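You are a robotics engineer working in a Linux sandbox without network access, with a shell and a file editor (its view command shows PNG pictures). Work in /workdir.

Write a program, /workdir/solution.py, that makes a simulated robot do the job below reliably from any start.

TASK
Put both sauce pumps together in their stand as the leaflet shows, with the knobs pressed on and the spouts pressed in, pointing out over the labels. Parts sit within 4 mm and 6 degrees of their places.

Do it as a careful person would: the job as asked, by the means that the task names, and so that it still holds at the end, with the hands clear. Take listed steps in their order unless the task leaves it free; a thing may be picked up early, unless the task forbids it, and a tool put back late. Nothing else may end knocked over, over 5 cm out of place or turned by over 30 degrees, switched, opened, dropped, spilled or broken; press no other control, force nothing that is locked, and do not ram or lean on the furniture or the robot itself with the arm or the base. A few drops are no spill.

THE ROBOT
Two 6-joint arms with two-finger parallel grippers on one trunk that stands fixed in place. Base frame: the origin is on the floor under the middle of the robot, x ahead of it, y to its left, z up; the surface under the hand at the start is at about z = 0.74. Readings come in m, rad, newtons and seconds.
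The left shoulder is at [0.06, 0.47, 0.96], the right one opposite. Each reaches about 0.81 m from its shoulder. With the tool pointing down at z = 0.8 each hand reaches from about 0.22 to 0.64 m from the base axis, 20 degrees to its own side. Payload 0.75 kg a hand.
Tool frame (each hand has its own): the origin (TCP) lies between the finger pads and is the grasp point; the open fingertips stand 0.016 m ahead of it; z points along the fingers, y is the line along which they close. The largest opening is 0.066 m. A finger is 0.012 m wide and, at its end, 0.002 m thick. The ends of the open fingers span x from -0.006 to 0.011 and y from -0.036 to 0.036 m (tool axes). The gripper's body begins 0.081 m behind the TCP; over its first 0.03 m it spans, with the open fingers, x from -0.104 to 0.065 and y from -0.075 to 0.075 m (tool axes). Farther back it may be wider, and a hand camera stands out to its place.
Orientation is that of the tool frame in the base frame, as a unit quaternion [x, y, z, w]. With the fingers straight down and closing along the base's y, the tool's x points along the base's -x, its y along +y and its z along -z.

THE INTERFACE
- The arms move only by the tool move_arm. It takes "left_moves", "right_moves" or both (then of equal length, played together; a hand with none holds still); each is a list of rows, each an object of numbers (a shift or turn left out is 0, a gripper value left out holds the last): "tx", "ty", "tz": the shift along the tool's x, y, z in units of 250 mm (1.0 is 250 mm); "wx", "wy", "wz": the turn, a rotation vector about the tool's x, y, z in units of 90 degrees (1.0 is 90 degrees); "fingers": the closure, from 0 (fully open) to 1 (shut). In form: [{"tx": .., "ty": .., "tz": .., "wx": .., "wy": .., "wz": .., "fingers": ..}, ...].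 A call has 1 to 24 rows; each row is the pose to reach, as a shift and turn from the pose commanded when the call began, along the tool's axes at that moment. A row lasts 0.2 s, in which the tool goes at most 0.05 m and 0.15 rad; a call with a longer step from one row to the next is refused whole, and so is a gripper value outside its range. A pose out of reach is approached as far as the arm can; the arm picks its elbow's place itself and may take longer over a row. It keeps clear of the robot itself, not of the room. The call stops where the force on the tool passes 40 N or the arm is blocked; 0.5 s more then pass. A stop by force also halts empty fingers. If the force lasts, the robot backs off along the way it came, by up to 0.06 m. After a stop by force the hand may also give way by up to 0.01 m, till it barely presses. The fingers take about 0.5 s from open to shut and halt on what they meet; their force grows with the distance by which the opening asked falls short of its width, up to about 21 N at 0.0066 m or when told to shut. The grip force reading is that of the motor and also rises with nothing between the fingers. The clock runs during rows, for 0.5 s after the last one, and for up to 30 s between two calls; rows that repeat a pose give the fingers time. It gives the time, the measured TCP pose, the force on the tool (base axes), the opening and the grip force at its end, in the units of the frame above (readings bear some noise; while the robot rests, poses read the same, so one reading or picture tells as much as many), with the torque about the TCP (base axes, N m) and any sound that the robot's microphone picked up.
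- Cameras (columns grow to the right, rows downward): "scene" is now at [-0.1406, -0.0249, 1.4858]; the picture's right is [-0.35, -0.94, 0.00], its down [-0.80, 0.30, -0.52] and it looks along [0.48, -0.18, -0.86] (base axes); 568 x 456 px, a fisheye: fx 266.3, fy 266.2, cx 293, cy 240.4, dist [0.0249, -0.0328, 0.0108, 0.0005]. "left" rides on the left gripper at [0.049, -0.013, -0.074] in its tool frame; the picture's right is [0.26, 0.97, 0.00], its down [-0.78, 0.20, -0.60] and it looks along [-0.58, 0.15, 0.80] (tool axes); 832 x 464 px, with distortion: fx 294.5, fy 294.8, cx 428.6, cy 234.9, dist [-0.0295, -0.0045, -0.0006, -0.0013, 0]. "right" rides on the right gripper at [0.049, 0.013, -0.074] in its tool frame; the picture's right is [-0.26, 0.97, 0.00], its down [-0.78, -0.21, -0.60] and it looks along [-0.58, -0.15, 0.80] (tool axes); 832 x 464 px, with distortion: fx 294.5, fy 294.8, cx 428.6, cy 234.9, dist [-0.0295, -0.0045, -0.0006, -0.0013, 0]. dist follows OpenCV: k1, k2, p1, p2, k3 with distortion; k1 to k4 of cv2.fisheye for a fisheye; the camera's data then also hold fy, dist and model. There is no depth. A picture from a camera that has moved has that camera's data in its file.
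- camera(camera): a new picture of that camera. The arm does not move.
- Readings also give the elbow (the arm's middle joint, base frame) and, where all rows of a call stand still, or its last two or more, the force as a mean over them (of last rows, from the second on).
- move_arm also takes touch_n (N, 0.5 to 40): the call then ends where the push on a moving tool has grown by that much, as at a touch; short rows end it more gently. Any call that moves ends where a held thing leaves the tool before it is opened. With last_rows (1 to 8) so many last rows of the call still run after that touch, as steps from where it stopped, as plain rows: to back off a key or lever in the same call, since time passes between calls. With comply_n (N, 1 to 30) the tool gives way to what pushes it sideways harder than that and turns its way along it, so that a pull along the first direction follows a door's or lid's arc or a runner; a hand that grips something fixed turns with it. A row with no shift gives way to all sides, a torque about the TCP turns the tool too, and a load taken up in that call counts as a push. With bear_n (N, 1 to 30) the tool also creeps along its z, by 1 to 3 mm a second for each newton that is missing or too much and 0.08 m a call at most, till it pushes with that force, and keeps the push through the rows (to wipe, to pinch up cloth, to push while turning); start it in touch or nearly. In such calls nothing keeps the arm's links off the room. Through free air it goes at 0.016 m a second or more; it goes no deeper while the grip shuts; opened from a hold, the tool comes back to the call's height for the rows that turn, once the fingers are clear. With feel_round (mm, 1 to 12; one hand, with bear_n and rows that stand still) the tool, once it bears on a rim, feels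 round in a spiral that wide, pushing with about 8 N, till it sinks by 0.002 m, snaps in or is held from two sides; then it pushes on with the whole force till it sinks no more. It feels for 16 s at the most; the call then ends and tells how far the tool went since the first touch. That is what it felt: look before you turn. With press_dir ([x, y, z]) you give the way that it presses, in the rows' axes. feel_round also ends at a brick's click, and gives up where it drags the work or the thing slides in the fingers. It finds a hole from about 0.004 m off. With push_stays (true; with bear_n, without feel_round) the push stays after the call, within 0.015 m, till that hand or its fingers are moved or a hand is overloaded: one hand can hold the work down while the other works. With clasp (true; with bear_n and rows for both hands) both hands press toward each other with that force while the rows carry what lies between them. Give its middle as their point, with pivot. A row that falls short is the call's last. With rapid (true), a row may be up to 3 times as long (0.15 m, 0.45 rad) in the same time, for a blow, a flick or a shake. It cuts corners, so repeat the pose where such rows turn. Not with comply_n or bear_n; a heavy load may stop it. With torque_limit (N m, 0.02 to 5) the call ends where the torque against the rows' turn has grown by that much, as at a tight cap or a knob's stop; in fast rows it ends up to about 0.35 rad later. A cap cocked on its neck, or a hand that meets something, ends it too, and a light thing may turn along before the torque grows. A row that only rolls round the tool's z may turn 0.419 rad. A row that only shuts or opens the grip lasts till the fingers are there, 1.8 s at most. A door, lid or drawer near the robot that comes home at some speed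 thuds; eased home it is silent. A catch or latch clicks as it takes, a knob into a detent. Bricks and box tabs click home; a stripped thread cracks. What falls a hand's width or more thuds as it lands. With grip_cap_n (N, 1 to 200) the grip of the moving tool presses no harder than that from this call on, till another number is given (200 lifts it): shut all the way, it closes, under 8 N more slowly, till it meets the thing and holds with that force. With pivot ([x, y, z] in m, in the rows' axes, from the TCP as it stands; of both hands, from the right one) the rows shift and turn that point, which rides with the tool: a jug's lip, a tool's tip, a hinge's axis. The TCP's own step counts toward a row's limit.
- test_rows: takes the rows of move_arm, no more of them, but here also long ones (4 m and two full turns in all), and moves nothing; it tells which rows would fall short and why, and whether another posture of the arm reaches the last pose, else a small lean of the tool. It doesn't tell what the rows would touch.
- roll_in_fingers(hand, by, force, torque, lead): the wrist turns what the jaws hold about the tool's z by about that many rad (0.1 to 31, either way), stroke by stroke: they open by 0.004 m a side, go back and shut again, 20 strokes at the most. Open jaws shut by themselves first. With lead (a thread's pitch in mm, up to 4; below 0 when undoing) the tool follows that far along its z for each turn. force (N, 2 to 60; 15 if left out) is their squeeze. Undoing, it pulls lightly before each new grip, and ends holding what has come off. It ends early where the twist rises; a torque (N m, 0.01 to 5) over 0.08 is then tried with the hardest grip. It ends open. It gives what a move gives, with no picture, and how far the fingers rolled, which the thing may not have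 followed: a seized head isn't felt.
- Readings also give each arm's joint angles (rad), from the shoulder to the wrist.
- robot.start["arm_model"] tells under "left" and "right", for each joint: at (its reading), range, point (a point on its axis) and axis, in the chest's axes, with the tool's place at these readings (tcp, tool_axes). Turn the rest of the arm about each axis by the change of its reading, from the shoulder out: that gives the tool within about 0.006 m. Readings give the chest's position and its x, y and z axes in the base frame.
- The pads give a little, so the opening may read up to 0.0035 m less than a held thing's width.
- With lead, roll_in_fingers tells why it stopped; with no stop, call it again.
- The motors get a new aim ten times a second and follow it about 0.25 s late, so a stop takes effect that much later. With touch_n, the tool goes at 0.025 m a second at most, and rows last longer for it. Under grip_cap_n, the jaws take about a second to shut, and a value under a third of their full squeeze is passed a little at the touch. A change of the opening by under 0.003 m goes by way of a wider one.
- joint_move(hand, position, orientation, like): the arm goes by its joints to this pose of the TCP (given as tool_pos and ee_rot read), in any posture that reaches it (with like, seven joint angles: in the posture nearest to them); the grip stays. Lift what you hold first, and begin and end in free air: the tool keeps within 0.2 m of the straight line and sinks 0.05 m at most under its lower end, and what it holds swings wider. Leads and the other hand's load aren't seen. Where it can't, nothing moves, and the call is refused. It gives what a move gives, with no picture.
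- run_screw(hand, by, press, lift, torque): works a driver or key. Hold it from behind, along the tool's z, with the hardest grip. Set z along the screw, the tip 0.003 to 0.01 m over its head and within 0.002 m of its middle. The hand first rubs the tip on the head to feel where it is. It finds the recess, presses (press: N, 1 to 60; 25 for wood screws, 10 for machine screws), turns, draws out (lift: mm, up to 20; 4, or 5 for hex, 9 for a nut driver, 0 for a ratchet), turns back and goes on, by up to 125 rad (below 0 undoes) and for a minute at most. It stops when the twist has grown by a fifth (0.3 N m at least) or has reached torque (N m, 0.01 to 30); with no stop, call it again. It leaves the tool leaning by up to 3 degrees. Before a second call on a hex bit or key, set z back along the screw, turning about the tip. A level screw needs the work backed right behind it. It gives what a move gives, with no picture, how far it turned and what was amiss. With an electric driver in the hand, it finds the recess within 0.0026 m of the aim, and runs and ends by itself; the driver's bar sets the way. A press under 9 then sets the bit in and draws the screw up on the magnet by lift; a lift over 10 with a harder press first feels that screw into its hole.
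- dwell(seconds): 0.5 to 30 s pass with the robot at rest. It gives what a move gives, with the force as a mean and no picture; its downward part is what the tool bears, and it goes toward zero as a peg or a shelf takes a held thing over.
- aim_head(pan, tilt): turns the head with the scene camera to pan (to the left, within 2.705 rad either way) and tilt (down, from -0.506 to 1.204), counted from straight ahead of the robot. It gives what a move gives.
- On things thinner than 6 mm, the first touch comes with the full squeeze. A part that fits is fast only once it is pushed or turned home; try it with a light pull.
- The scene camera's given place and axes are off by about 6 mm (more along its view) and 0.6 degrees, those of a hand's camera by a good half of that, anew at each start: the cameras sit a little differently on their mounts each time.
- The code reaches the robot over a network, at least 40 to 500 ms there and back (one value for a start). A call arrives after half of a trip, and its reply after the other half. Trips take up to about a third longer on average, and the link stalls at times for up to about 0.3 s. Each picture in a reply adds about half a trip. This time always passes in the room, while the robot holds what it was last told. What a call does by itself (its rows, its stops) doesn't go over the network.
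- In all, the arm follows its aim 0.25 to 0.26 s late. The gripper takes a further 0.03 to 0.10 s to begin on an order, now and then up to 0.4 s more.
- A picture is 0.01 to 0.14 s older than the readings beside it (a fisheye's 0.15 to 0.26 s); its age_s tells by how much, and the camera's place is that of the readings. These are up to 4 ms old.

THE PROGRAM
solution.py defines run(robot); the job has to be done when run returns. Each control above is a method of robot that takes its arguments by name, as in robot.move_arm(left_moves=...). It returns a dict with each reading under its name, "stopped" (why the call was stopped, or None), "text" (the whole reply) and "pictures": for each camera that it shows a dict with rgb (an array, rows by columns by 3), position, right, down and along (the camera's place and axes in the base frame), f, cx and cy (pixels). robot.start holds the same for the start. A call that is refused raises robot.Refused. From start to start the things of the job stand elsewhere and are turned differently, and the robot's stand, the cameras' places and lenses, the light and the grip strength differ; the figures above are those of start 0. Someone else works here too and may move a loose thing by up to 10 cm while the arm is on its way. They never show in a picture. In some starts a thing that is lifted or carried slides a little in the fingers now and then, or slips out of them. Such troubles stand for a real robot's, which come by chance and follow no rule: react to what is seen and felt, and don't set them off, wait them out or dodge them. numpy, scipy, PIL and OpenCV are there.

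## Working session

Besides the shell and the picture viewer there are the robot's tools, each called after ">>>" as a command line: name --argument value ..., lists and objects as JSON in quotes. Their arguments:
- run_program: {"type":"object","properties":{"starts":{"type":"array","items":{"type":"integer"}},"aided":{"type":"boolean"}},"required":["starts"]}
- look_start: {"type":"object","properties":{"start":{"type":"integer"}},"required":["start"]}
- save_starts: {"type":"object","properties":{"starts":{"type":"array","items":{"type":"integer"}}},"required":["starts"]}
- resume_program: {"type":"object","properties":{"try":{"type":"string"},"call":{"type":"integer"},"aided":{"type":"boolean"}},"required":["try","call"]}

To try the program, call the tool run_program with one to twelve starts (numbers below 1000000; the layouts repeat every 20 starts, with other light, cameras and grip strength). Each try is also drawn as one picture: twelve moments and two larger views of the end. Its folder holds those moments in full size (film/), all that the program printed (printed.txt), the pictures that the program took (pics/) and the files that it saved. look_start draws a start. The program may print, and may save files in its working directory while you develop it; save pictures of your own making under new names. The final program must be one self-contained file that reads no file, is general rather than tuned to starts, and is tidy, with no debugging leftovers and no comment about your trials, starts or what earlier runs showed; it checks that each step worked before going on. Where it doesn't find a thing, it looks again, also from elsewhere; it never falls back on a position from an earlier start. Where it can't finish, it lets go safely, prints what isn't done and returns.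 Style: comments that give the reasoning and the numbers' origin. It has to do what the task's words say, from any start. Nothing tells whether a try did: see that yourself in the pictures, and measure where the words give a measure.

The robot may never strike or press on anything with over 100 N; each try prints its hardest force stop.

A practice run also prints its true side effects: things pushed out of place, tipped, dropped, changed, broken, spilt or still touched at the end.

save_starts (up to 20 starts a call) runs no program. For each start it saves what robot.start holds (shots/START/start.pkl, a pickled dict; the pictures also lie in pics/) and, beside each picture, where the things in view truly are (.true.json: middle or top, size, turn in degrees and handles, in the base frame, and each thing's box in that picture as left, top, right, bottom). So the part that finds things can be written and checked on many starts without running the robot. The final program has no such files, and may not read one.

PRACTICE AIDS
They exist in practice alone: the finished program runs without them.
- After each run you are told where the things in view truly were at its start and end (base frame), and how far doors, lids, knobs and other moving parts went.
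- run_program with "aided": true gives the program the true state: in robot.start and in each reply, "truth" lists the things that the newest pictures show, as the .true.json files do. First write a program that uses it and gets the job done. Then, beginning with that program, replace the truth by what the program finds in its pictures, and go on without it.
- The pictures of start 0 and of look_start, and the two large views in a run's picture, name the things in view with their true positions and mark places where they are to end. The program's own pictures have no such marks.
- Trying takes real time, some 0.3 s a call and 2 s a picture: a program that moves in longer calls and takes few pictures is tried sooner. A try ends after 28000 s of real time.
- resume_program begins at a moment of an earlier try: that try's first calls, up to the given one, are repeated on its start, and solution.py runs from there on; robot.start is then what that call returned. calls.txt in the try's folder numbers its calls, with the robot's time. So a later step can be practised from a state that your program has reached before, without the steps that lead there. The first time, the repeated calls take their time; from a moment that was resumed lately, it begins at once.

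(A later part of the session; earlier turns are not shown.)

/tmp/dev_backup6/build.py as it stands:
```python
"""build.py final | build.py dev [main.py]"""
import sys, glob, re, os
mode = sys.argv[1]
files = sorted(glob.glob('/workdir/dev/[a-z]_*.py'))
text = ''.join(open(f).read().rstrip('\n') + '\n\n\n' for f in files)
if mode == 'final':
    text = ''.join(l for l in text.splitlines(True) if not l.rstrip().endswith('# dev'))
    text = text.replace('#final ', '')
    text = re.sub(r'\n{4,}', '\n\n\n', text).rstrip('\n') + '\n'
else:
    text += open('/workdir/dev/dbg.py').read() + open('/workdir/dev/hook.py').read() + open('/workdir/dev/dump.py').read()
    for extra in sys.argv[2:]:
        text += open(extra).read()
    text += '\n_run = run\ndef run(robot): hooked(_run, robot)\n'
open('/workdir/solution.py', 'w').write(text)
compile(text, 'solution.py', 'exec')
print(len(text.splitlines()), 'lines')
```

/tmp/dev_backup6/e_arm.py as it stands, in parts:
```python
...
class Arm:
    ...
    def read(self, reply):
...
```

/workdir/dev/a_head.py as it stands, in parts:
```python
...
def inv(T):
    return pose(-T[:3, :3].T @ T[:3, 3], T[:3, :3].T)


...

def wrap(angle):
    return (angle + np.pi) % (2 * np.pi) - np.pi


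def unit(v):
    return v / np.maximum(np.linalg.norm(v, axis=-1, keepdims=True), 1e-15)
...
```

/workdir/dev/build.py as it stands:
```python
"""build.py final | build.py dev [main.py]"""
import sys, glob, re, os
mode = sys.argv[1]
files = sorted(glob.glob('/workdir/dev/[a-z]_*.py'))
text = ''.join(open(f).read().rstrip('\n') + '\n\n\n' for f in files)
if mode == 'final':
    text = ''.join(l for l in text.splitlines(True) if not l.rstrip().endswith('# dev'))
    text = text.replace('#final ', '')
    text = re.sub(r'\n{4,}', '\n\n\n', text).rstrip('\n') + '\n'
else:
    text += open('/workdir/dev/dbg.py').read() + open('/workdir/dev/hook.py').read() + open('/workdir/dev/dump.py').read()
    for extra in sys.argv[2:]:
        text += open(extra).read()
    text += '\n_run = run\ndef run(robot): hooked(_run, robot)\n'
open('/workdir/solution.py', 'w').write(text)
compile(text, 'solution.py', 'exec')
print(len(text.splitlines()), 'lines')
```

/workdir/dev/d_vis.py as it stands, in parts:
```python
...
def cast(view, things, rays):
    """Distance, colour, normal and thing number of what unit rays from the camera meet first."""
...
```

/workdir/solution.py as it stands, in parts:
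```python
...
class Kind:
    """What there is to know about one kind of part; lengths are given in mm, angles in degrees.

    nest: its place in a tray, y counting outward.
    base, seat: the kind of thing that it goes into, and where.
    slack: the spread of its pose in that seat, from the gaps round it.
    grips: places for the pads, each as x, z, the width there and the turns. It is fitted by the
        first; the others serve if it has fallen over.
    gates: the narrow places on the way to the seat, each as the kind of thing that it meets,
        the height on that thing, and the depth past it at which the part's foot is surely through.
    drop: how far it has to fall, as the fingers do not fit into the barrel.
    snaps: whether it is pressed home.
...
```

```bash
cd /workdir; cat dev/d_vis.py
```

```text
# ---------------------------------------------------------------------------
# Vision: the edges that the shapes would show are matched to those of the
# pictures, and the poses of cameras and things are fitted to the matches.
# ---------------------------------------------------------------------------

class Thing:
    """Something with a pose T; with a parent, `local` is its pose in the parent's frame."""

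    def __init__(self, name, mesh=None, local=None, parent=None):
        self.name, self.shape, self.parent, self.lost = name, mesh, parent, False
        self.local = np.eye(4) if local is None else local

    @property
    def mesh(self):
        return self.shape

    @property
    def T(self):
        return self.local if self.parent is None else self.parent.T @ self.local

    @T.setter
    def T(self, T):
        self.local = T if self.parent is None else inv(self.parent.T) @ T

    @property
    def at(self):
        return self.T[:3, 3]

    @property
    def root(self):
        return self if self.parent is None else self.parent.root

    def rest_on(self, parent):
        T = self.T
        self.parent = parent
        self.T = T

    def rides_on(self, other):
        return self is other or (self.parent is not None and self.parent.rides_on(other))


class View:
    """A picture, with the thing that stands for its camera."""

    def __init__(self, picture, camera):
        self.camera, self.hand = camera, []
        self.focus = np.array([picture["f"], picture.get("fy", picture["f"])])
        self.centre = np.array([picture["cx"], picture["cy"]])
        self.dist = np.array(picture["dist"], float)
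        self.fisheye = picture["model"] == "fisheye"
        self.rgb = picture["rgb"]
        self.size = np.array(self.rgb.shape[1::-1])
        self.usable = np.pad(np.ones(self.size[::-1] - 4, bool), 2)
        image = cv2.GaussianBlur(self.rgb.astype(np.float32), (0, 0), 0.7)
        # Most of the room is grey, so the median colour tells the camera's cast.
        cast = np.median(image[::4, ::4] / (image[::4, ::4].mean(2, keepdims=True) + 1), axis=(0, 1))
        image /= np.clip(cast / cast.mean(), 0.9, 1.1)
        self.image = image
        r, g, b = image.transpose(2, 0, 1)
        level = image.max(2) + 15
        # How blue, red, yellow and black each pixel is: about 1 on such things and 0 on grey.
        tints = [(b - r) / level / 0.5, (r - np.maximum(g, b)) / level / 0.55 - 2 * np.maximum(g - b, 0) / level,
                 (np.minimum(g, r) - b) / level / 0.5, 2 - 2 * level / np.percentile(level[::4, ::4], 70)]
        self.tints = np.clip(np.dstack(tints), 0, 1)
        self.blurred = functools.cache(lambda width: (cv2.GaussianBlur(self.tints, (0, 0), width / 2),
                                                      cv2.GaussianBlur(np.log(image.mean(2) + 25), (0, 0), width / 3)))

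    def pixels(self, p):
        """Pixels of points given in the camera's frame."""
        depth = np.maximum(p[..., 2], 1e-4)
        x, y = p[..., 0] / depth, p[..., 1] / depth
        r2, k = x * x + y * y, self.dist
        if self.fisheye:
            r = np.sqrt(r2) + 1e-9
            t = np.arctan(r)
            scale = t * (1 + t ** 2 * (k[0] + t ** 2 * (k[1] + t ** 2 * (k[2] + t ** 2 * k[3])))) / r
            x, y = x * scale, y * scale
        else:
            r2 = np.minimum(r2, 4.0)  # the polynomial folds back far outside the picture
            scale = 1 + r2 * (k[0] + r2 * (k[1] + r2 * k[4])) + 2 * (x * k[3] + y * k[2])
            x, y = x * scale + r2 * k[3], y * scale + r2 * k[2]
        return np.stack([x * self.focus[0] + self.centre[0], y * self.focus[1] + self.centre[1]], -1)

    def project(self, points):
        return self.pixels(apply(inv(self.camera.T), points))

    def inside(self, uv):
        return self.usable[tuple(uv[..., k].clip(0, self.size[k] - 1).astype(int) for k in (1, 0))]

    def blank(self, things):
        """Leave out the picture within 3 pixels of these things."""
        uv = self.project(np.concatenate([apply(t.T, t.mesh.cloud) for t in things]))
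        u, v = uv[self.inside(uv)].round().astype(int).T
        marks = np.zeros(self.usable.shape, np.uint8)
        marks[v, u] = 1
        self.usable &= cv2.dilate(marks, cv2.getStructuringElement(cv2.MORPH_ELLIPSE, (7, 7))) == 0


def sample(image, uv):
    uv = uv.astype(np.float32)
    return cv2.remap(image, uv[..., 0], uv[..., 1], cv2.INTER_LINEAR, borderMode=cv2.BORDER_REPLICATE)


def cast(view, things, rays):
    """Distance, colour, normal and thing number of what unit rays from the camera meet first."""
    depth, colour = np.full(len(rays), 9.0), np.full(len(rays), GREY)
    normal, owner = np.zeros((len(rays), 3)), np.full(len(rays), -1)
    for number, thing in enumerate(things):
        mesh, T = thing.mesh, inv(thing.T) @ view.camera.T
        eye, d = T[:3, 3], rays @ T[:3, :3].T
        to_middle = mesh.middle - eye
        along = np.maximum(d @ to_middle, 0)
        near = np.flatnonzero(to_middle @ to_middle - along ** 2 < mesh.radius ** 2)
        offset = ((mesh.quads[:, 0] - eye) * mesh.normals).sum(1)
        front = np.flatnonzero(offset < -1e-9)
        if not len(near) or not len(front):
            continue
        q = mesh.quads[front] - eye
        fences = np.cross(q, np.roll(q, -1, axis=1)).astype(np.float32)
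        within = np.ones((len(near), len(front)), bool)
        for k in range(4):
            within &= d[near].astype(np.float32) @ fences[:, k].T <= 1e-11
        ray, face = np.nonzero(within)
        ray, face = near[ray], front[face]
        reach = offset[face] / np.minimum((d[ray] * mesh.normals[face]).sum(1), -1e-9)
        order = np.argsort(-reach)
        order = order[reach[order] < depth[ray[order]]]
        ray, face = ray[order], face[order]
        depth[ray], colour[ray], owner[ray] = reach[order], mesh.colours[face], number
        normal[ray] = mesh.normals[face] @ T[:3, :3]
    return depth, colour, normal, owner


class Edges:
    """Points on the edges that a thing would show in a view, and the colours on either side."""

    def __init__(self, view, thing, things, spacing=3.0, most=500):
        self.view, self.thing = view, thing
        mesh, T = thing.mesh, inv(view.camera.T) @ thing.T
        facing = (mesh.sides * (inv(T)[:3, 3] - mesh.ends[:, :1])).sum(2) > 0
        outline = facing[:, 0] != facing[:, 1]
        shown = np.flatnonzero(outline | (mesh.crease & facing.all(1)))
        ends = apply(T, mesh.ends[shown])
        length = np.linalg.norm(unit(ends[:, 0]) - unit(ends[:, 1]), axis=1) * view.focus[0]
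        total = np.cumsum(length)
        marks = np.arange(0.0, total[-1], max(spacing, total[-1] / most / 2))
        k = np.searchsorted(total, marks)
        share = (1 - (total[k] - marks) / length[k])[:, None]
        p = ends[k, 0] * (1 - share) + ends[k, 1] * share
        keep = (p[:, 2] > 0.4 * np.linalg.norm(p, axis=1)) & view.inside(view.pixels(p))
        p, k, share = p[keep], k[keep], share[keep]
        ray = unit(p)
        across = unit(np.cross(ray, ends[k, 1] - ends[k, 0])) / view.focus[0]
        offsets = (0, -0.4, 0.4, -2.0, 2.0)
        hits = cast(view, things, unit(np.concatenate([ray + o * across for o in offsets])))
        depth, colour, normal, owner = (h.reshape(len(offsets), len(p), *h.shape[1:]) for h in hits)
        distance = np.linalg.norm(p, axis=1)
        # An edge counts if nothing hides it, no finger is beside it, and its two sides differ.
        differ = ((colour[3] != colour[4]) | ((normal[1] * normal[2]).sum(1) < 0.9)
                  | (np.abs(depth[1] - depth[2]) > 4 * MM))
        keep = ((depth[0] > distance - 0.8 * MM) & differ & (colour[1] == colour[3]) & (colour[2] == colour[4])
                & (owner[1:3] == things.index(thing)).any(0))
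        if mesh.colours[0] != BLACK:
            keep &= (colour != BLACK).all(0)
        self.edge, self.share = shown[k[keep]], share[keep]
        self.points = apply(inv(T), p[keep])
        self.uv = view.pixels(p[keep])
        self.normal = unit(view.pixels(ray[keep] + across[keep]) - self.uv)
        self.colours = colour[3:, keep]
        # Expected change of the tints across the edge.
        self.change = np.eye(7)[self.colours[1]][:, 1:5] - np.eye(7)[self.colours[0]][:, 1:5]
        self.weight = np.where(self.colours[0] != self.colours[1], 1.0, 0.35)

    def match(self, reach, count=5):
        """Find the likeliest edges of the picture within `reach` pixels along each normal."""
        steps = np.arange(-reach - 2.5, reach + 3, 0.5)
        uv = self.uv[:, None] + steps[:, None] * self.normal[:, None]
        along = self.normal[:, None, ::-1] * [1.2, -1.2]
        lines = [sample(self.view.image, uv + k * along) for k in (-1, 0, 1)]
        line = sum(lines) / 3
        slope = np.linalg.norm(line[:, 6:-4] - line[:, 4:-6], axis=2)
        slant = np.linalg.norm(lines[2] - lines[0], axis=2)[:, 5:-5] / 2.4
        contrast = np.maximum(slope - 1.5 * slant - 1.0, 0) / (line[:, 5:-5].max(2) + 30)
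        tints = sample(self.view.tints, uv)
        change = tints[:, 10:] - tints[:, :-10]
        tinted = self.change.any(1)[:, None]
        agreed = (change * self.change[:, None]).sum(2) / np.maximum(np.abs(self.change).sum(1), 1)[:, None]
        plain = np.clip(1.2 - 1.5 * np.abs(change[..., :3]).max(2), 0.1, 1)
        # Steel mirrors the blue of the tray that it stands on.
        mirrored = (np.sort(self.colours, axis=0).T == [BLUE, STEEL]).all(1)[:, None]
        fitting = np.where(tinted, np.clip(agreed * 2.2, 0.6 * mirrored, 1), plain)
        score = (contrast / (contrast + 0.04) * fitting * self.view.inside(uv[:, 5:-5]))[:, 1:-1]
        before, peak, after = slope[:, :-2], slope[:, 1:-1], slope[:, 2:]
        score *= (peak > before) & (peak >= after)
        offset = steps[6:-6] + 0.25 * (after - before) / np.maximum(2 * peak - before - after, 1e-6)
        best = np.argsort(-score, axis=1)[:, :count]
        self.offsets, self.scores = np.take_along_axis(offset, best, 1), np.take_along_axis(score, best, 1)

    def moved(self, points=None):
        """How far the points now lie along their normals from where they were sampled."""
        points = apply(self.thing.T, self.points) if points is None else points
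        return ((self.view.project(points) - self.uv) * self.normal).sum(-1)

    def pull(self, blur):
        """Offset to the matched edge and its weight, shared softly among the candidates."""
        gaps = self.offsets - self.moved()[:, None]
        shares = self.scores * np.exp(-0.5 * (gaps / blur) ** 2)
        total = shares.sum(1)
        return (shares * gaps).sum(1) / (total + 1e-9), self.weight * total / (total + 0.25)

    def slopes(self):
        """Points in the base frame, and how their offsets change as they shift."""
        points = apply(self.thing.T, self.points)
        now = self.moved(points)
        return points, np.stack([self.moved(points + 1e-5 * e) - now for e in np.eye(3)], 1) / 1e-5

    def support(self):
        """Weight of the points that lie on an edge of the picture, and of all points."""
        gaps = self.offsets - self.moved()[:, None]
        found = (np.minimum(self.scores / 0.35, 1) * np.exp(-0.5 * (gaps / 0.9) ** 4)).max(1)
        return np.array([found @ self.weight, self.weight.sum()])


def find_edges(views, targets, things, reach, **options):
    found = [Edges(view, thing, things + view.hand, **options) for view in views for thing in targets]
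    found = [edges for edges in found if len(edges.points)]
    for edges in found:
        edges.match(reach)
    return found


def fit(views, targets, things, free, reaches=(8, 3), expected=None):
    """Fit the poses in `free` (thing: spread) so that the targets' edges meet the pictures'.

    Each pose is held toward its expected one (by default the one it has) by its spread, which
    counts along the axes of what the thing rests on. Returns the matches."""
    expected = {thing: thing.local for thing in free} | (expected or {})
    frames = [np.eye(3) if thing.parent is None else thing.parent.T[:3, :3] for thing in free]
    stiffness = block_diag(*[axes / part ** 2 @ axes.T
                             for axes, both in zip(frames, free.values()) for part in (both[:3], both[3:])])
    for reach in reaches:
        found = find_edges(views, targets, things, reach, spacing=3.0 if reach < 5 else 5.0)
        for blur in np.geomspace(reach * 0.6, max(0.7, reach * 0.18), 7):
            H = stiffness.copy()
            g = stiffness @ np.concatenate([
                twist_between(t.T, expected[t] if t.parent is None else t.parent.T @ expected[t]) for t in free])
            for edges in found:
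                gap, weight = edges.pull(blur)
                points, slopes = edges.slopes()
                J = np.concatenate([(edges.thing.rides_on(t) - edges.view.camera.rides_on(t))
                                    * np.c_[slopes, np.cross(points - t.at, slopes)] for t in free], axis=1)
                # Neighbouring points err together, so each counts as less sure than its blur.
                weighted = J.T * weight / (2 * blur) ** 2
                H += weighted @ J
                g += weighted @ gap
            step = np.linalg.solve(H, g).reshape(-1, 6)
            for thing, twist in sorted(zip(free, step), key=lambda pair: -sum(map(pair[0].rides_on, free))):
                thing.T = nudged(thing.T, twist)
    DOUBT.update(zip(free, np.sqrt(np.diag(np.linalg.inv(H))).reshape(-1, 6)))  # dev
    return found


def support(found, *things):
    """Share of the things' expected edges that the pictures show, and their weight."""
    seen, total = sum((e.support() for e in found if not things or e.thing in things), np.zeros(2))
    return seen / max(total, 1e-9), total


def search(view, targets, things, mover, poses, width=3.0):
    """Scores of many poses of `mover` (a thing or the camera), which must differ little in turn.

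    Edges between colours score by the change of tint across them, others by their contrast."""
    found = [Edges(view, thing, things, spacing=4.0, most=100) for thing in targets]
    points = np.concatenate([apply(e.thing.T, e.points) for e in found])
    if len(points) < 8:
        return np.zeros(len(poses))
    normal, change, weight = map(np.concatenate, zip(*[(e.normal, e.change, e.weight) for e in found]))
    change = change / np.maximum(np.abs(change).sum(1, keepdims=True), 1)
    tinted = change.any(1)
    tints, shades = view.blurred(width)
    moves = np.asarray(poses) @ inv(mover.T)
    if view.camera.rides_on(mover):
        moves = np.linalg.inv(moves)
    scores = []
    for some in np.array_split(inv(view.camera.T) @ moves, len(moves) // 2000 + 1):
        uv = view.pixels(points @ some[:, :3, :3].transpose(0, 2, 1) + some[:, None, :3, 3])
        seen = sample(tints, uv + width * normal) - sample(tints, uv - width * normal)
        agreed = np.einsum("ijk,jk->ij", seen, change)
        across, along = (np.abs(sample(shades, uv + step) - sample(shades, uv - step))
                         for step in (normal * width / 2, normal[:, ::-1] * [width / 2, -width / 2]))
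        contrast = (across - along) / (across + along + 0.1)
        scores.append((np.where(tinted, agreed, contrast) * view.inside(uv)) @ weight / weight.sum())
    return np.concatenate(scores)


def all_shifted(T, shifts):
    poses = np.tile(T, (len(shifts), 1, 1))
    poses[:, :3, 3] += shifts
    return poses


def grid(*ranges):
    """All combinations of values within each (half width, step) of zero."""
    counts = [int(round(half / step, 6)) for half, step in ranges]
    axes = [np.arange(-count, count + 1) * step for count, (_, step) in zip(counts, ranges)]
    return np.stack(np.meshgrid(*axes, indexing="ij"), -1).reshape(-1, len(axes))
```

```bash
cd /workdir; cp -r dev /tmp/dev_backup7; python - <<'E'
import re
def sub(f,a,b,n=1):
    s=open(f).read(); assert s.count(a)>=1,(f,a); 
    if n==1: assert s.count(a)==1,(f,a,s.count(a))
    open(f,'w').write(s.replace(a,b))
sub('dev/a_head.py','''def wrap(angle):
    return (angle + np.pi) % (2 * np.pi) - np.pi


''','')
f='dev/d_vis.py'
sub(f,"        self.edge, self.share = shown[k[keep]], share[keep]\n","")
sub(f,"p, k, share = p[keep], k[keep], share[keep]","p, k = p[keep], k[keep]")
sub(f,"        cast = np.median(","        grey = np.median(")
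sub(f,"np.clip(cast / cast.mean()","np.clip(grey / grey.mean()")
sub(f,"        outline = facing[:, 0]","        contour = facing[:, 0]")
sub(f,"np.flatnonzero(outline |","np.flatnonzero(contour |")
sub(f,"    moves = np.asarray(poses) @ inv(mover.T)","    changes = np.asarray(poses) @ inv(mover.T)")
sub(f,"        moves = np.linalg.inv(moves)","        changes = np.linalg.inv(changes)")
sub(f,"@ moves, len(moves) //","@ changes, len(changes) //")
E
cat dev/h_work.py
```

```text
# ---------------------------------------------------------------------------
# Getting about, and finding things again.
# ---------------------------------------------------------------------------

def travel(bench, arm, goal):
    """Go to a pose by a clear way."""
    way = Room(bench, arm).route(goal, 15 * MM) or Room(bench, arm).route(goal, 8 * MM)
    if way is None:
        make_room(bench, arm)
        way = Room(bench, arm).route(goal, 8 * MM) or Room(bench, arm).route(goal, 4 * MM)
    if way is None:
        raise NoWay(f"the {arm.side} hand finds no clear way")
    arm.move(*way)


def parking(arm):
    return pose(arm.shoulder + [0.3, -0.15 * arm.outward, 0.04], tool_axes(0, 0))


def make_room(bench, arm):
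    """Park the other hand, if it is empty and can get away."""
    other = arm.partner
    note('making room')  # dev
    way = Room(bench, other).route(parking(other), 5 * MM)
    if way is not None and other.held is None:
        other.move(*way)


def withdraw(bench, arm):
    """Stop pushing, and go straight up till the hand and its load are clear of everything."""
    arm.relax()
    for _ in range(5):
        if Room(bench, arm, other_poses=[]).clearance(arm.tool.T, arm.gap, arm.held) < 10 * MM:
            arm.lift(0.03)


def watch(bench, arms, point, slope=28 * DEG, distance=0.3, other_poses=None):
    """Send the best placed of these hands where its camera sees a point; return that arm."""
    _, goal, arm = min((plan_watch(bench, arm, point, slope, distance, other_poses) + (arm,) for arm in arms),
                       key=lambda plan: plan[0])
    if goal is None:
        make_room(bench, arm)
        goal = plan_watch(bench, arm, point, slope, distance)[1]
    if goal is None:
        raise NoWay("no hand finds a place to watch from")
    if span(arm.tool.T, goal) > 0.015:
        travel(bench, arm, goal)
    if arm.opening < OPEN:
        arm.fingers(OPEN)
    return arm


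def watch_both(bench, point, slope=28 * DEG):
    """Both hands see a point from the side; the nearer one backs off first."""
    arms = sorted(bench.idle(), key=lambda arm: norm(arm.tool.at - point))
    return [watch(bench, [arm], point, slope) for arm in arms]


def well(bench, part):
    """The middle of the mouth of the jar that a part goes into."""
    return apply(bench.stand.T, bench.parts["jar", part.side].seat[:3, 3]) + UP * 0.1


def find_stand(bench):
    """Find the stand after it has moved: from the head, else with a hand from above."""
    stand = bench.stand
    for arm in bench.idle():
        travel(bench, arm, parking(arm))
    for arm in [None] + bench.idle():
        if arm is not None:
            watch(bench, [arm], stand.at, 55 * DEG, 0.36)
        if bench.find_stand(bench.scene_view() if arm is None else arm.view()):
            # The head's picture is coarse, and a hand's shows only a part of the table well.
            arm = watch(bench, bench.idle(), stand.at + UP * 0.05, 55 * DEG)
            trials = [stand.T @ pose(yaw=yaw) for yaw in np.arange(-6, 7, 3) * DEG]
            shifts = grid((0.03, 0.003), (0.03, 0.003), (0, 1))
            if bench.hunt([arm.view()], stand, trials, shifts, spread(3, 0.01, 0.01, 3)):
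                return True
    return False


def floor_under(bench, points):
    """The points of the table, or of a tray's floor 4 mm above it, under some points."""
    inside = [(np.abs(apply(inv(tray.T), points) - tray.mesh.middle)[..., :2] < [0.162, 0.132]).all(-1)
              for tray in bench.trays.values()]
    return points * [1, 1, 0] + np.multiply.outer(TABLE + 4 * MM * np.any(inside, axis=0), UP)


def in_barrel(bench, part):
    """Look down the barrel for the ball or the spring; each hides the bright ring that it rests on."""
    mouth = part.gates[0].at()
    bench.look([watch(bench, bench.idle(), mouth, 90 * DEG, 0.18)], mouth, [bench.stand])
    view, radius = bench.views[0], {"ball": 6.3, "spring": 10.5}[part.kind]
    rings = np.array(lathe([(14.7, 88), (12.5, 60), (radius, part.seat[2, 3] / MM)])) * MM
    rim, wall, ring = np.median(sample(view.image, view.project(apply(part.base.T, rings))).mean(2), axis=1)
    note('  ring', round((ring - wall) / (rim - wall), 2))  # dev
    # From the dark wall (0) to the rim (1), a bare ring measures 0.45 to 0.9, a hidden one under 0.25.
    return ring < wall + 0.38 * (rim - wall)


def find_at_seat(bench, part):
    """Find a part in its seat, or stuck on the way into it."""
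    part.parent, part.local = part.base, part.seat
    if part.facts.drop:
        return in_barrel(bench, part)
    arms = [watch(bench, [arm], well(bench, part), 40 * DEG) for arm in bench.idle()]
    bench.look(arms, well(bench, part), [bench.stand])
    trials = [part.base.T @ nudged(part.seat, np.r_[UP * rise, tilt, 0])
              for rise in np.arange(0, part.gates[0].rise() + 0.01, 0.02) for tilt in grid(*[(7 * DEG, 7 * DEG)] * 2)]
    shifts = grid((0.006, 0.002), (0.006, 0.002), (0.01, 0.002))
    return bench.hunt(bench.views, part, trials, shifts, spread(2, 2, 4, 4))


def views_of(bench, point):
    """Pictures of a point from each of three slopes that a hand can get to.

    The stand and the known parts are left out of them, as their edges would pass for a lost part's."""
    views = []
    for slope in np.array([75, 52, 32]) * DEG:
        with contextlib.suppress(NoWay):
            arm = watch(bench, bench.idle(), point + UP * 0.015, slope, 0.28)
            bench.look([arm], point)
            arm.leave_behind(bench.views[0])
            views += bench.views
    dump_views(bench, views, point)  # dev
    for view in views:
        view.blank([t for t in bench.fixtures() if t not in bench.trays.values()])
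    return views


def find_near(bench, views, part, centre, reach, least):
    """Try a part in each way that it can rest, in tiles of 80 mm: within one, it shows much the same edges."""
    tiles = floor_under(bench, centre + grid((reach, 0.08), (reach, 0.08), (0, 1)))
    # It may also stand on a nest, a rim or a lid, which are about 10 mm high.
    ways = [(0.01, np.eye(3))] + [(0, axes) for axes in (np.eye(3), *part.facts.lies)]
    trials = [T for tile in tiles for height, axes in ways
              for T in resting(part, tile + UP * height, [axes], 15 if part.facts.points_somewhere(axes) else 360)]
    doubt = spread(3, 3, 6, 6)
    if not bench.hunt(views, part, trials, grid((0.04, 0.004), (0.04, 0.004), (0, 1)), doubt, least=0.2):
        return False
    if part.upright():
        return bench.hunt(views, part, [part.T], NO_SHIFT, doubt, least=least)
    # A part that lies may lean on something.
    middle = pose(apply(part.T, part.mesh.middle))
    trials = [nudged(middle, np.r_[0, 0, 0, tip]) @ inv(middle) @ part.T for tip in grid(*[(12 * DEG, 12 * DEG)] * 3)]
    return bench.hunt(views, part, trials, grid(*[(6 * MM, 1.5 * MM)] * 3), doubt, least=least)


def find_part(bench, part):
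    """Find a part that has slipped or been moved: near where it was, then all over the table."""
    last = floor_under(bench, apply(part.T, part.mesh.middle))
    middle = (bench.trays["left"].at + bench.trays["right"].at) / 2
    if norm((last - well(bench, part))[:2]) < 0.06 and find_at_seat(bench, part):
        return True
    part.rest_on(None)
    for centre in (last, part.tray.at, middle - [0.15, 0, 0], middle, 2 * middle - part.tray.at):
        views = views_of(bench, centre)
        # A fair match close by may be only a corner of the part, so it takes a good one to look no farther.
        for reach, least in ((0, 0.6), (0.08, 0.4)):
            if views and find_near(bench, views, part, centre, reach, least):
                part.doubt = spread(2, 1, 2, 3)
                return True
    return False


def find_in_fingers(bench, part):
    """Find a held part that has slid along the pads or swung about the line between them."""
    grip = part.parent
    bench.look(list(bench.arms.values()), grip.at)
    trials = [grip.T @ pose(axes=turn([0, swing, 0])) @ part.local for swing in np.arange(-120, 121, 5) * DEG]
    shifts = grid((0.016, 0.001), (0, 1), (0.02, 0.001)) @ grip.T[:3, :3].T
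    return bench.hunt(bench.views, part, trials, shifts, spread(1.5, 1.5, 3, 3))


def recover(bench):
    """After a mishap: get the hands clear and find what has gone missing."""
    for arm in bench.arms.values():
        withdraw(bench, arm)
    if bench.stand.lost:
        if not find_stand(bench):
            raise Trouble("the stand is not to be found")
        bench.stand.lost = False
        if not any(part.parent is bench.stand for part in bench.parts.values()):
            pull_stand(bench)
    for part in bench.parts.values():
        arm = bench.holder(part)
        if arm and not find_in_fingers(bench, part) and part.lost:
            put_aside(bench, arm)
        if part.lost and not bench.holder(part) and not find_part(bench, part):
            raise Trouble(f"the {part.name} is not to be found")
        part.lost = False


def persist(bench, step, *arguments):
    """Do a step; after a mishap, take stock and do it again from where things then are.

    Finding a thing again is progress, so it does not count toward the five failures that are allowed."""
    failures = 0
    for again in range(14):
        try:
            if again:
                recover(bench)
            return step(bench, *arguments)
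        except Missing as missing:
            note('TROUBLE', again, missing)  # dev
            note(traceback.format_exc(-3)); truth_now(bench)  # dev
            missing.thing.lost = True
        except (Trouble, bench.robot.Refused):
            note('TROUBLE', again, sys.exc_info()[1])  # dev
            note(traceback.format_exc(-3)); truth_now(bench)  # dev
            failures += 1
            if failures == 5:
                raise
    raise Trouble("things keep going missing")


# ---------------------------------------------------------------------------
# The stand. Where it is set out, the arms reach it only at full stretch, so it
# is drawn near for the work and pushed back afterward.
# ---------------------------------------------------------------------------

def work_place(bench):
    """Where both hands reach both wells nearly upright: midway between the trays, near the robot."""
    corners = [apply(tray.T, [-0.12, -0.13 * bench.arms[side].outward, 0]) for side, tray in bench.trays.items()]
    return pose((0.40, (corners[0][1] + corners[1][1]) / 2, TABLE))


def near_enough(T, goal, distance, angle):
    off = twist_between(T, goal)
    return norm(off[:2]) < distance and abs(off[5]) < angle


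def at_home(bench):
    """Whether the stand is within the task's 5 cm and 30 degrees of where it stood, less a margin."""
    return near_enough(bench.stand.T, bench.home, 0.04, 25 * DEG)


def drag(bench, arm, goal):
    """Slide the pinched stand over the table.

    It slides at about 17 N, and at 13 N with some of its weight taken off.
    Each step keeps the lead that the last one needed."""
    stand, lead = bench.stand, None
    most = np.array([0.02, 0.008, 0, 0, 0, 5 * DEG])
    for _ in range(25):
        if near_enough(stand.T, goal, 8 * MM, 3 * DEG):
            break
        step = np.clip(twist_between(stand.T, goal), -most, most)
        lead = arm.lead_for(11 * unit(step[:3]) + 6 * UP, step) if lead is None else arm.lead()
        arm.aim(arm.ramp(nudged(stand.T, step) @ inv(stand.local), lead))
        note('  pull', tw(twist_between(stand.T, goal)), arm.reply[arm.side + '_ft_force'], arm.lead() * 1000)  # dev


def find_slid_stand(bench):
    """Look where the stand has got to; it may have slipped in the fingers by a centimetre or two."""
    arms = watch_both(bench, bench.stand.at + UP * 0.11)
    bench.look(arms, bench.stand.at, [bench.stand], {bench.stand: spread(10, 0.01, 0.01, 5)}, (24, 12, 5, 3))


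def pull_stand(bench):
    """Draw the stand to the work place by one of its walls."""
    stand, place = bench.stand, work_place(bench)
    note('stand off', tw(twist_between(stand.T, place)))  # dev
    if near_enough(stand.T, place, 0.02, 8 * DEG):
        return
    arm, hold, width, goal = plan_pull(bench, place)
    note('pull', arm.side, width)  # dev
    travel(bench, arm, arm.within_reach(backed(stand.T @ hold, 0.08)))
    bench.look([arm], stand.at, [stand], {stand: 3 * LEVEL})
    arm.opening = min(OPEN, width + 0.024)
    arm.move(shifted(stand.T @ hold, UP * 0.03))
    bench.look([arm], stand.at, [stand])
    arm.reach(stand.T @ hold, aside=3 * MM, height=3 * MM)
    arm.fingers(0)
    note('gap', arm.gap)  # dev
    stand.rest_on(arm.tool)
    try:
        # The wall is wider across where it is pinched askew.
        if not -6 * MM < arm.gap - width < 18 * MM:
            raise Missing(stand)
        drag(bench, arm, goal)
    finally:
        stand.rest_on(None)
        stand.T = pose((*stand.at[:2], TABLE), yaw=yaw_of(stand.T))
        arm.relax()
        arm.fingers(width + 0.024)
        arm.lift(0.04)
    find_slid_stand(bench)
    if not near_enough(stand.T, place, 0.02, 8 * DEG):
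        raise Trouble("the stand is not at the work place")


def push_stand(bench):
    """Slide the stand back to its place between both hands, each with a finger round a front corner."""
    stand, home, arms = bench.stand, bench.home, list(bench.arms.values())
    note('push', tw(twist_between(stand.T, home)))  # dev
    if at_home(bench):
        return
    corners, holds = [np.array([-62, 100 * arm.outward, 28]) * MM for arm in arms], []
    for arm, corner in zip(arms, corners):
        # Turned so, the open hand stays 20 mm from the pump, and one finger reaches 15 mm round
        # the corner when the other meets the stand's end.
        axes = tool_axes(-77 * DEG * arm.outward, 35 * DEG)
        hook, prop = (axes @ (CORNERS[0] + [0, sign * arm.outward * OPEN / 2, 0]) for sign in (-1, 1))
        holds.append(pose(corner - [hook[0], *prop[1:]], axes))
    clear = [shifted(hold, [-0.012, 0.02 * arm.outward, 0]) for arm, hold in zip(arms, holds)]
    for arm, hold, beside in zip(arms, holds, clear):
        arm.fingers(OPEN)
        travel(bench, arm, stand.T @ beside)
        bench.look([arm], stand.at, [stand])
        arm.move(stand.T @ shifted(hold, [-0.008, 0, 0]), stand.T @ hold, step=0.01)
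    # Well within the 5 cm and 30 degrees allowed, and no farther than the arms easily reach.
    goal = pose(home[:3, 3] - [0.015, 0, 0], yaw=np.clip(0, *(yaw_of(home) + np.array([-20, 20]) * DEG)))
    most = np.array([0.012, 0.008, 0, 0, 0, 6 * DEG])
    try:
        for _ in range(30):
            step = np.clip(twist_between(stand.T, goal), -most, most)
            if step[0] < 5 * MM:
                break
            # With the pumps it slides at about 20 N. Pressing inward as well keeps the fingers
            # round the corners, and spares the soft waist joints.
            arms[0].aim(*[arm.ramp(nudged(stand.T, step) @ hold, arm.lead_for([10, -8 * arm.outward, 0], step))
                          for arm, hold in zip(arms, holds)])
            left, right = (apply(arm.tool.T @ inv(hold), corner) for arm, hold, corner in zip(arms, holds, corners))
            front = pose((*(left + right)[:2] / 2, TABLE), yaw=np.arctan2(*(left - right)[1::-1]) - np.pi / 2)
            stand.T = front @ pose((-corners[0][0], 0, 0))
            note('  push', tw(twist_between(stand.T, goal))[[0, 1, 5]], 'width', round(norm(left - right) * 1000), 'z', np.array([left[2], right[2]]) * 1000 - 740, *[np.array(arm.reply[arm.side + '_ft_force']) for arm in arms])  # dev
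    finally:
        for arm in arms:
            arm.relax()
        for arm, beside in zip(arms, clear):
            arm.move(stand.T @ beside)
    find_slid_stand(bench)
    note('pushed', tw(twist_between(stand.T, home)))  # dev
    if not at_home(bench):
        raise Trouble("the stand is not back in its place")


# ---------------------------------------------------------------------------
# The parts.
# ---------------------------------------------------------------------------

# A held part mostly slides along the pads and swings about the line between them.
SLIDING = np.array([2 * MM, 0.8 * MM, 2 * MM, 1 * DEG, 3 * DEG, 1 * DEG])


def grasp(bench, part, plan):
    """Come down on a part, looking at it twice on the way, and close the fingers on it."""
    arm, hold, width, _ = plan
    travel(bench, arm, arm.within_reach(backed(part.T @ hold, 0.06)))
    bench.look([arm], part.at, [part], {part: part.doubt})
    arm.opening, arm.width = min(OPEN, width + APPROACH), width
    arm.move(arm.within_reach(backed(part.T @ hold, 0.02)))
    bench.look([arm], part.at, [part], {part: part.doubt})
    arm.reach(part.T @ hold, aside=2 * MM, height=1.5 * MM)
    note('at grasp', tw(twist_between(part.T @ hold, arm.tool.T)))  # dev
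    arm.fingers(0)
    note('gap', arm.gap, 'moved', tw(twist_between(part.T @ hold, arm.tool.T)))  # dev
    # The pads give, so the opening reads about 1 mm less than the part is wide.
    if abs(arm.gap - width + 1 * MM) > 3 * MM:
        arm.fingers(max(arm.gap, width) + PARTING)
        raise Missing(part)


def take(bench, part, plan):
    """Pick a part up, and lift it clear of what is round it."""
    arm = plan.arm
    grasp(bench, part, plan)
    # A part that lay may swing down as it is lifted; one that is stuck in its seat has to leave it.
    lay = not part.upright()
    rise = 0.09 if lay else 0.035
    if part.parent is part.base:
        rise = max(rise, part.gates[0].rise() + 0.02)
    part.rest_on(Thing("grip", None, pose(PAD), arm.tool))
    # The fingers have centred the part between them.
    part.local = shifted(part.local, [0, -apply(part.local @ plan.hold, PAD)[1], 0])
    arm.held = part
    arm.lift(rise)
    note('lifted, gap', arm.gap)  # dev
    if lay:
        bench.look([arm], part.at, [part], {part.parent: SLIDING})


def let_go(arm, parent):
    """Open the fingers a little and draw them off upward."""
    part, arm.held = arm.held, None
    part.rest_on(parent)
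    arm.fingers(arm.width + PARTING)
    arm.lift(0.04)


def set_down(bench, arm, above, floor):
    """Take the tool to a pose above the table, then down to the height `floor` or till its load rests."""
    travel(bench, arm, above)
    bench.look([arm], floor_under(bench, arm.tool.at))
    arm.lower(shifted(above, UP * (floor - above[2, 3])), 8 * MM)
    arm.relax()
    let_go(arm, None)


def put_aside(bench, arm):
    """Put the held part on the free strip of table, however it hangs in the fingers."""
    spot = min(spare_spots(bench), key=lambda spot: norm(spot - arm.shoulder))
    set_down(bench, arm, pose(spot + UP * 0.12, tool_axes(0, 0)), TABLE + 0.018)


def turn_over(bench, part):
    """Put a part down where, and so that, a hand can take it better."""
    plan = plan_turning(bench, part)
    if plan is not None:
        arm = plan.arm
        note('turn over', arm.side, plan.goal[:3, 3], np.degrees([tilt_of(plan.goal), yaw_of(plan.goal), np.pi - tilt_of(part.T @ plan.hold), np.pi - tilt_of(plan.goal @ plan.hold)]), apply(plan.hold, PAD) * 1000)  # dev
        if arm.held is None:
            take(bench, part, plan)
        travel(bench, arm, shifted(plan.goal, UP * 0.03) @ inv(part.T) @ arm.tool.T)
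        bench.look([arm], part.at, [part], {part.parent: SLIDING})
        T = plan.goal @ inv(part.T) @ arm.tool.T
        # Aimed 1.5 mm too deep, the part is set down lightly.
        set_down(bench, arm, shifted(T, UP * 0.02), T[2, 3] - HOVER - 1.5 * MM)
    elif bench.holder(part):
        put_aside(bench, bench.holder(part))
    else:
        raise Trouble(f"no hand can take the {part.name}")


class Fitting:
    """A held part on its way to its seat, with the other hand's camera watching."""

    def __init__(self, bench, arm, spin):
        self.bench, self.arm, self.part, self.spin = bench, arm, arm.held, spin

    def offset(self, gate):
        return self.part.at - gate.at()

    def tool_at(self, gate, height):
        """The tool's pose with the part square to its seat and at a height over the gate."""
        axes = self.part.base.T[:3, :3] @ turn(UP * self.spin)
        return pose(gate.at() + axes[:, 2] * height, axes) @ inv(self.part.T) @ self.arm.tool.T

    def look(self, gate):
        bench, part = self.bench, self.part
        bench.look([self.arm, self.arm.partner], gate.at(), [bench.stand, part], {part.parent: SLIDING}, (16, 7, 3))
        if not part.facts.turns:
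            self.spin = yaw_of(inv(part.base.T) @ part.T)
        note('  seen', self.offset(gate) * 1000, tw(twist_between(part.base.T @ pose(yaw=self.spin), part.T))[3:], 'pad', apply(inv(part.T) @ self.arm.tool.T, PAD) * 1000)  # dev

    def press(self):
        """Push harder and harder till the part snaps home, as it does at 5 to 18 N."""
        arm = self.arm
        for force in range(7, 27, 3):
            if arm.snapped:
                break
            arm.aim([arm.q + arm.lead_for(-UP * force)] * 3)
            note('  press', force, self.offset(self.part.gates[-1]) * 1000, arm.force())  # dev

    def enter(self, gate):
        """Take the part through a gate, and from the last one on to its seat.

        Where it lands on the rim, it is drawn back and lined up again."""
        arm, facts, last = self.arm, self.part.facts, gate is self.part.gates[-1]
        # Aimed 2 mm too deep, a part is set down with about 2 N.
        depth = gate.rise() - (facts.drop or -2 * MM) if last else gate.depth + 4 * MM
        for _ in range(4):
            if self.offset(gate)[2] < 4 * MM:
                arm.lift(7 * MM - self.offset(gate)[2])
            arm.lower(self.tool_at(gate, 7 * MM), 0.018)
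            self.look(gate)
            arm.reach(self.tool_at(gate, 4 * MM), aside=1 * MM, height=2 * MM)
            arm.lower(self.tool_at(gate, -min(depth, 7 * MM)), 7 * MM)
            if depth > 7 * MM and self.offset(gate)[2] < -2 * MM and not arm.snapped:
                arm.lower(self.tool_at(gate, -depth), 0.012)
            if facts.snaps and self.offset(gate)[2] < -1.5 * MM:
                self.press()
            if last and not facts.drop:
                arm.relax()
            if arm.snapped:
                return
            self.look(gate)
            # The ball has 4.5 mm of room in the barrel; the rest cannot be so deep unless they are in.
            if self.offset(gate)[2] < -gate.depth and norm(self.offset(gate)[:2]) < (4 if gate.depth < 0 else 6) * MM:
                return
        raise Trouble(f"the {self.part.name} does not enter the {gate.thing.name}")

    def carry_out(self):
        bench, arm, part, first = self.bench, self.arm, self.part, self.part.gates[0]
        travel(bench, arm, self.tool_at(first, 0.025))
        self.look(first)
        arm.snapped = False
        try:
            for gate in part.gates:
                self.enter(gate)
        except Trouble:
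            # Once it has snapped in, lifting the part would pull the pump apart.
            if not arm.snapped or arm.held is None:
                raise
        note('  above seat', (part.at - apply(part.base.T, part.seat[:3, 3])) * 1000)  # dev
        part.snapped = arm.snapped
        part.T = part.base.T @ part.seat @ pose(yaw=self.spin * (part.facts.turns == 1))
        let_go(arm, part.base)


def misplaced(part):
    """Whether a part is off its seat by more than the task's 4 mm and 6 degrees, less a margin."""
    off = twist_between(part.seat, part.local)
    askew = part.facts.turns > 0 and abs(off[5]) > 4 * DEG
    # A snap shows better than a picture that a part is home.
    return askew or not part.snapped and (norm(off[:3]) > 3 * MM or norm(off[3:5]) > 5 * DEG)


def swivel(bench, part):
    """Turn a part straight that has snapped in askew."""
    def stages():
        yaw = twist_between(part.local, part.seat)[5]
        return [part.T @ pose(yaw=angle) for angle in np.linspace(0, yaw, int(abs(yaw) / (6 * DEG)) + 2)[1:]]

    plan = best_of(moves(bench, part, part.facts.grips[:1], [(0, part.base.T @ part.seat)], 0.02, stages()))[1]
    if plan is None:
        raise Trouble(f"no hand can turn the {part.name}")
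    arm = plan.arm
    grasp(bench, part, plan)
    note('swivel', arm.side, tw(twist_between(part.seat, part.local)))  # dev
    try:
        arm.move(*[stage @ inv(part.T) @ arm.tool.T for stage in stages()])
    finally:
        part.local = part.seat
        arm.fingers(plan.width + PARTING)
    arm.lift(0.04)


def look_over(bench, parts):
    """Measure from both sides where some parts of one pump are."""
    middle, slope = well(bench, parts[0]), 28 * DEG
    spout = next((part for part in parts if part.kind == "spout"), None)
    if spout is not None:  # its turn shows best from higher up, with the nozzle between the fingers
        middle, slope = apply(spout.base.T @ spout.seat, spout.mesh.middle), 45 * DEG
    doubts = {part: spread(1.5, 2, 2, 2 if part.facts.turns else 0.01) for part in parts}
    found = bench.look(watch_both(bench, middle, slope), middle, [bench.stand, *parts], doubts | {bench.stand: LEVEL})
    # The stem matches however the spout is turned, and makes up to half of its edges.
    if spout is not None and support(found, spout)[0] < 0.55:
        trials = [spout.T @ pose(yaw=yaw) for yaw in np.arange(0, 360, 6) * DEG]
        bench.hunt(bench.views, spout, trials, NO_SHIFT, spread(1.5, 2, 2, 8))
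    for part in parts:
        part.doubt = doubts[part]
        note('  placed', part.name, tw(twist_between(part.seat, part.local)), np.array(support(found, part)))  # dev


def inspect(bench, part):
    """See that a part sits in its place: from the side, or down the barrel if it is hidden in it."""
    if not part.facts.drop:
        look_over(bench, [part])
    elif not in_barrel(bench, part):
        raise Missing(part)
    if misplaced(part):
        raise Trouble(f"the {part.name} does not sit right")


def assemble(bench, part):
    """Bring a part from where it is to its place."""
    note('=====', part.name)  # dev
    if part.snapped and misplaced(part):
        swivel(bench, part)
    elif part.parent is not part.base or misplaced(part):
        plan = best_of(fitting_moves(bench, part))[1]
        if plan is None:
            turn_over(bench, part)
            raise Missing(part)
        arm, hold, _, goal = plan
        note('plan', arm.side, 'lean', np.degrees(np.arccos(-hold[2, 2])).round(), arm.inverse(part.T @ hold), arm.inverse(goal @ hold))  # dev
        rises = np.linspace(0, part.gates[0].rise() + 0.05 - part.facts.drop, 4)
        watch(bench, [arm.partner], well(bench, part),
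              other_poses=[arm.tool.T] + [shifted(goal @ hold, UP * rise) for rise in rises])
        if arm.held is None:
            take(bench, part, plan)
        Fitting(bench, arm, yaw_of(inv(part.base.T) @ goal)).carry_out()
    inspect(bench, part)
    truth_now(bench)  # dev
    part.done = True
    save(bench)  # dev


# ---------------------------------------------------------------------------
# The job.
# ---------------------------------------------------------------------------

def get_bearings(bench):
    """Survey the bench; if something does not show, look from elsewhere."""
    for aside in (0, 0.04, -0.04):
        try:
            return bench.survey(aside)
        except (Trouble, bench.robot.Refused) as trouble:
            note('TROUBLE survey', trouble)  # dev
            last = trouble
    raise last


def check_pumps(bench):
    """Look at both pumps once more, with every part that shows free to be out of its place."""
    for side in COLOURS:
        parts = [bench.parts[kind, side] for kind in ("jar", "lid", "spout", "knob")]
        look_over(bench, parts)
        for part in parts:
            part.done = not misplaced(part)
            if part.snapped and not part.done:
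                assemble(bench, part)


def stand_down(bench):
    """Put down what a hand still holds, and take both hands away."""
    for arm in bench.arms.values():
        try:
            withdraw(bench, arm)
            if arm.held is not None:
                put_aside(bench, arm)
            travel(bench, arm, parking(arm))
        except (Trouble, bench.robot.Refused) as trouble:
            print(f"The {arm.side} hand is not parked: {trouble}.")


def attempt(bench, step):
    """Try a step that the job can go on without."""
    try:
        persist(bench, step)
    except Trouble as trouble:
        print(f"Going on, though {trouble}.")
        recover(bench)


def report(bench):
    """Print what is done and what is not."""
    undone = [part.name for part in bench.parts.values() if not part.done]
    print("Not in place: " + ", ".join(undone) + "." if undone else "Both pumps are together.")
    if bench.home is not None and not at_home(bench):
        print("The stand is not back where it stood.")


def run(robot):
    bench = Bench(robot)
    try:
        if not restore(bench): get_bearings(bench); attempt(bench, pull_stand)  # dev
        save(bench)  # dev
        #final get_bearings(bench)
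        #final attempt(bench, pull_stand)
        for part in bench.parts.values():
            if part.done: continue  # dev
            persist(bench, assemble, part)
        attempt(bench, push_stand)
        persist(bench, check_pumps)
    except (Trouble, robot.Refused) as trouble:
        print(f"Stopped: {trouble}.")
    stand_down(bench)
    report(bench)
```

```bash
cd /workdir; python - <<'E'
f='dev/h_work.py'
s=open(f).read()
a=s.index('def push_stand'); b=s.index('# The parts.')
body=s[a:b].replace('holds','places').replace('hold,','place,').replace('hold)','place)').replace('hold in','place in')
s=s[:a]+body+s[b:]
open(f,'w').write(s)
E
sed -n '/^def push_stand/,/^# The parts/p' dev/h_work.py | grep -n "hold\|place"; python dev/build.py dev; export OMP_NUM_THREADS=1; timeout 500 python /tmp/dry2.py push 3 2>&1 | tail -5; python dev/build.py final && python /tmp/lint.py; awk 'length>120' solution.py
```

```text
2:    """Slide the stand back to its place between both hands, each with a finger round a front corner."""
7:    corners, places = [np.array([-62, 100 * arm.outward, 28]) * MM for arm in arms], []
13:        places.append(pose(corner - [hook[0], *prop[1:]], axes))
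14:    clear = [shifted(place, [-0.012, 0.02 * arm.outward, 0]) for arm, place in zip(arms, places)]
15:    for arm, place, beside in zip(arms, places, clear):
19:        arm.move(stand.T @ shifted(place, [-0.008, 0, 0]), stand.T @ place, step=0.01)
30:            arms[0].aim(*[arm.ramp(nudged(stand.T, step) @ place, arm.lead_for([10, -8 * arm.outward, 0], step))
31:                          for arm, place in zip(arms, places)])
32:            left, right = (apply(arm.tool.T @ inv(place), corner) for arm, place, corner in zip(arms, places, corners))
44:        raise Trouble("the stand is not back in its place")
2237 lines
3 [ 0.53 -0.06] 15 [ 0.4  -0.06  0.74]
pushed [15.  0.  0.  0.  0. 15.]
20 [0.05 0.25]
3s
2074 lines
unused globals ['run']
shadows spread z
shadows lathe x
shadows lathe z
shadows slab z
shadows block z
shadows coil_mesh z
shadows __init__ x
shadows __init__ z
shadows part z
shadows pixels x
shadows __init__ x
shadows holds x
shadows plan_pull x
```

```bash
cd /workdir; python -c "
import solution as s
print(hasattr(s,'x'),hasattr(s,'z'))"; rm -rf __pycache__; cp solution.py /tmp/solution_final_v2.py; grep -n "note(\|dev\b\|truth\|open(" solution.py
```

```text
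False False
```

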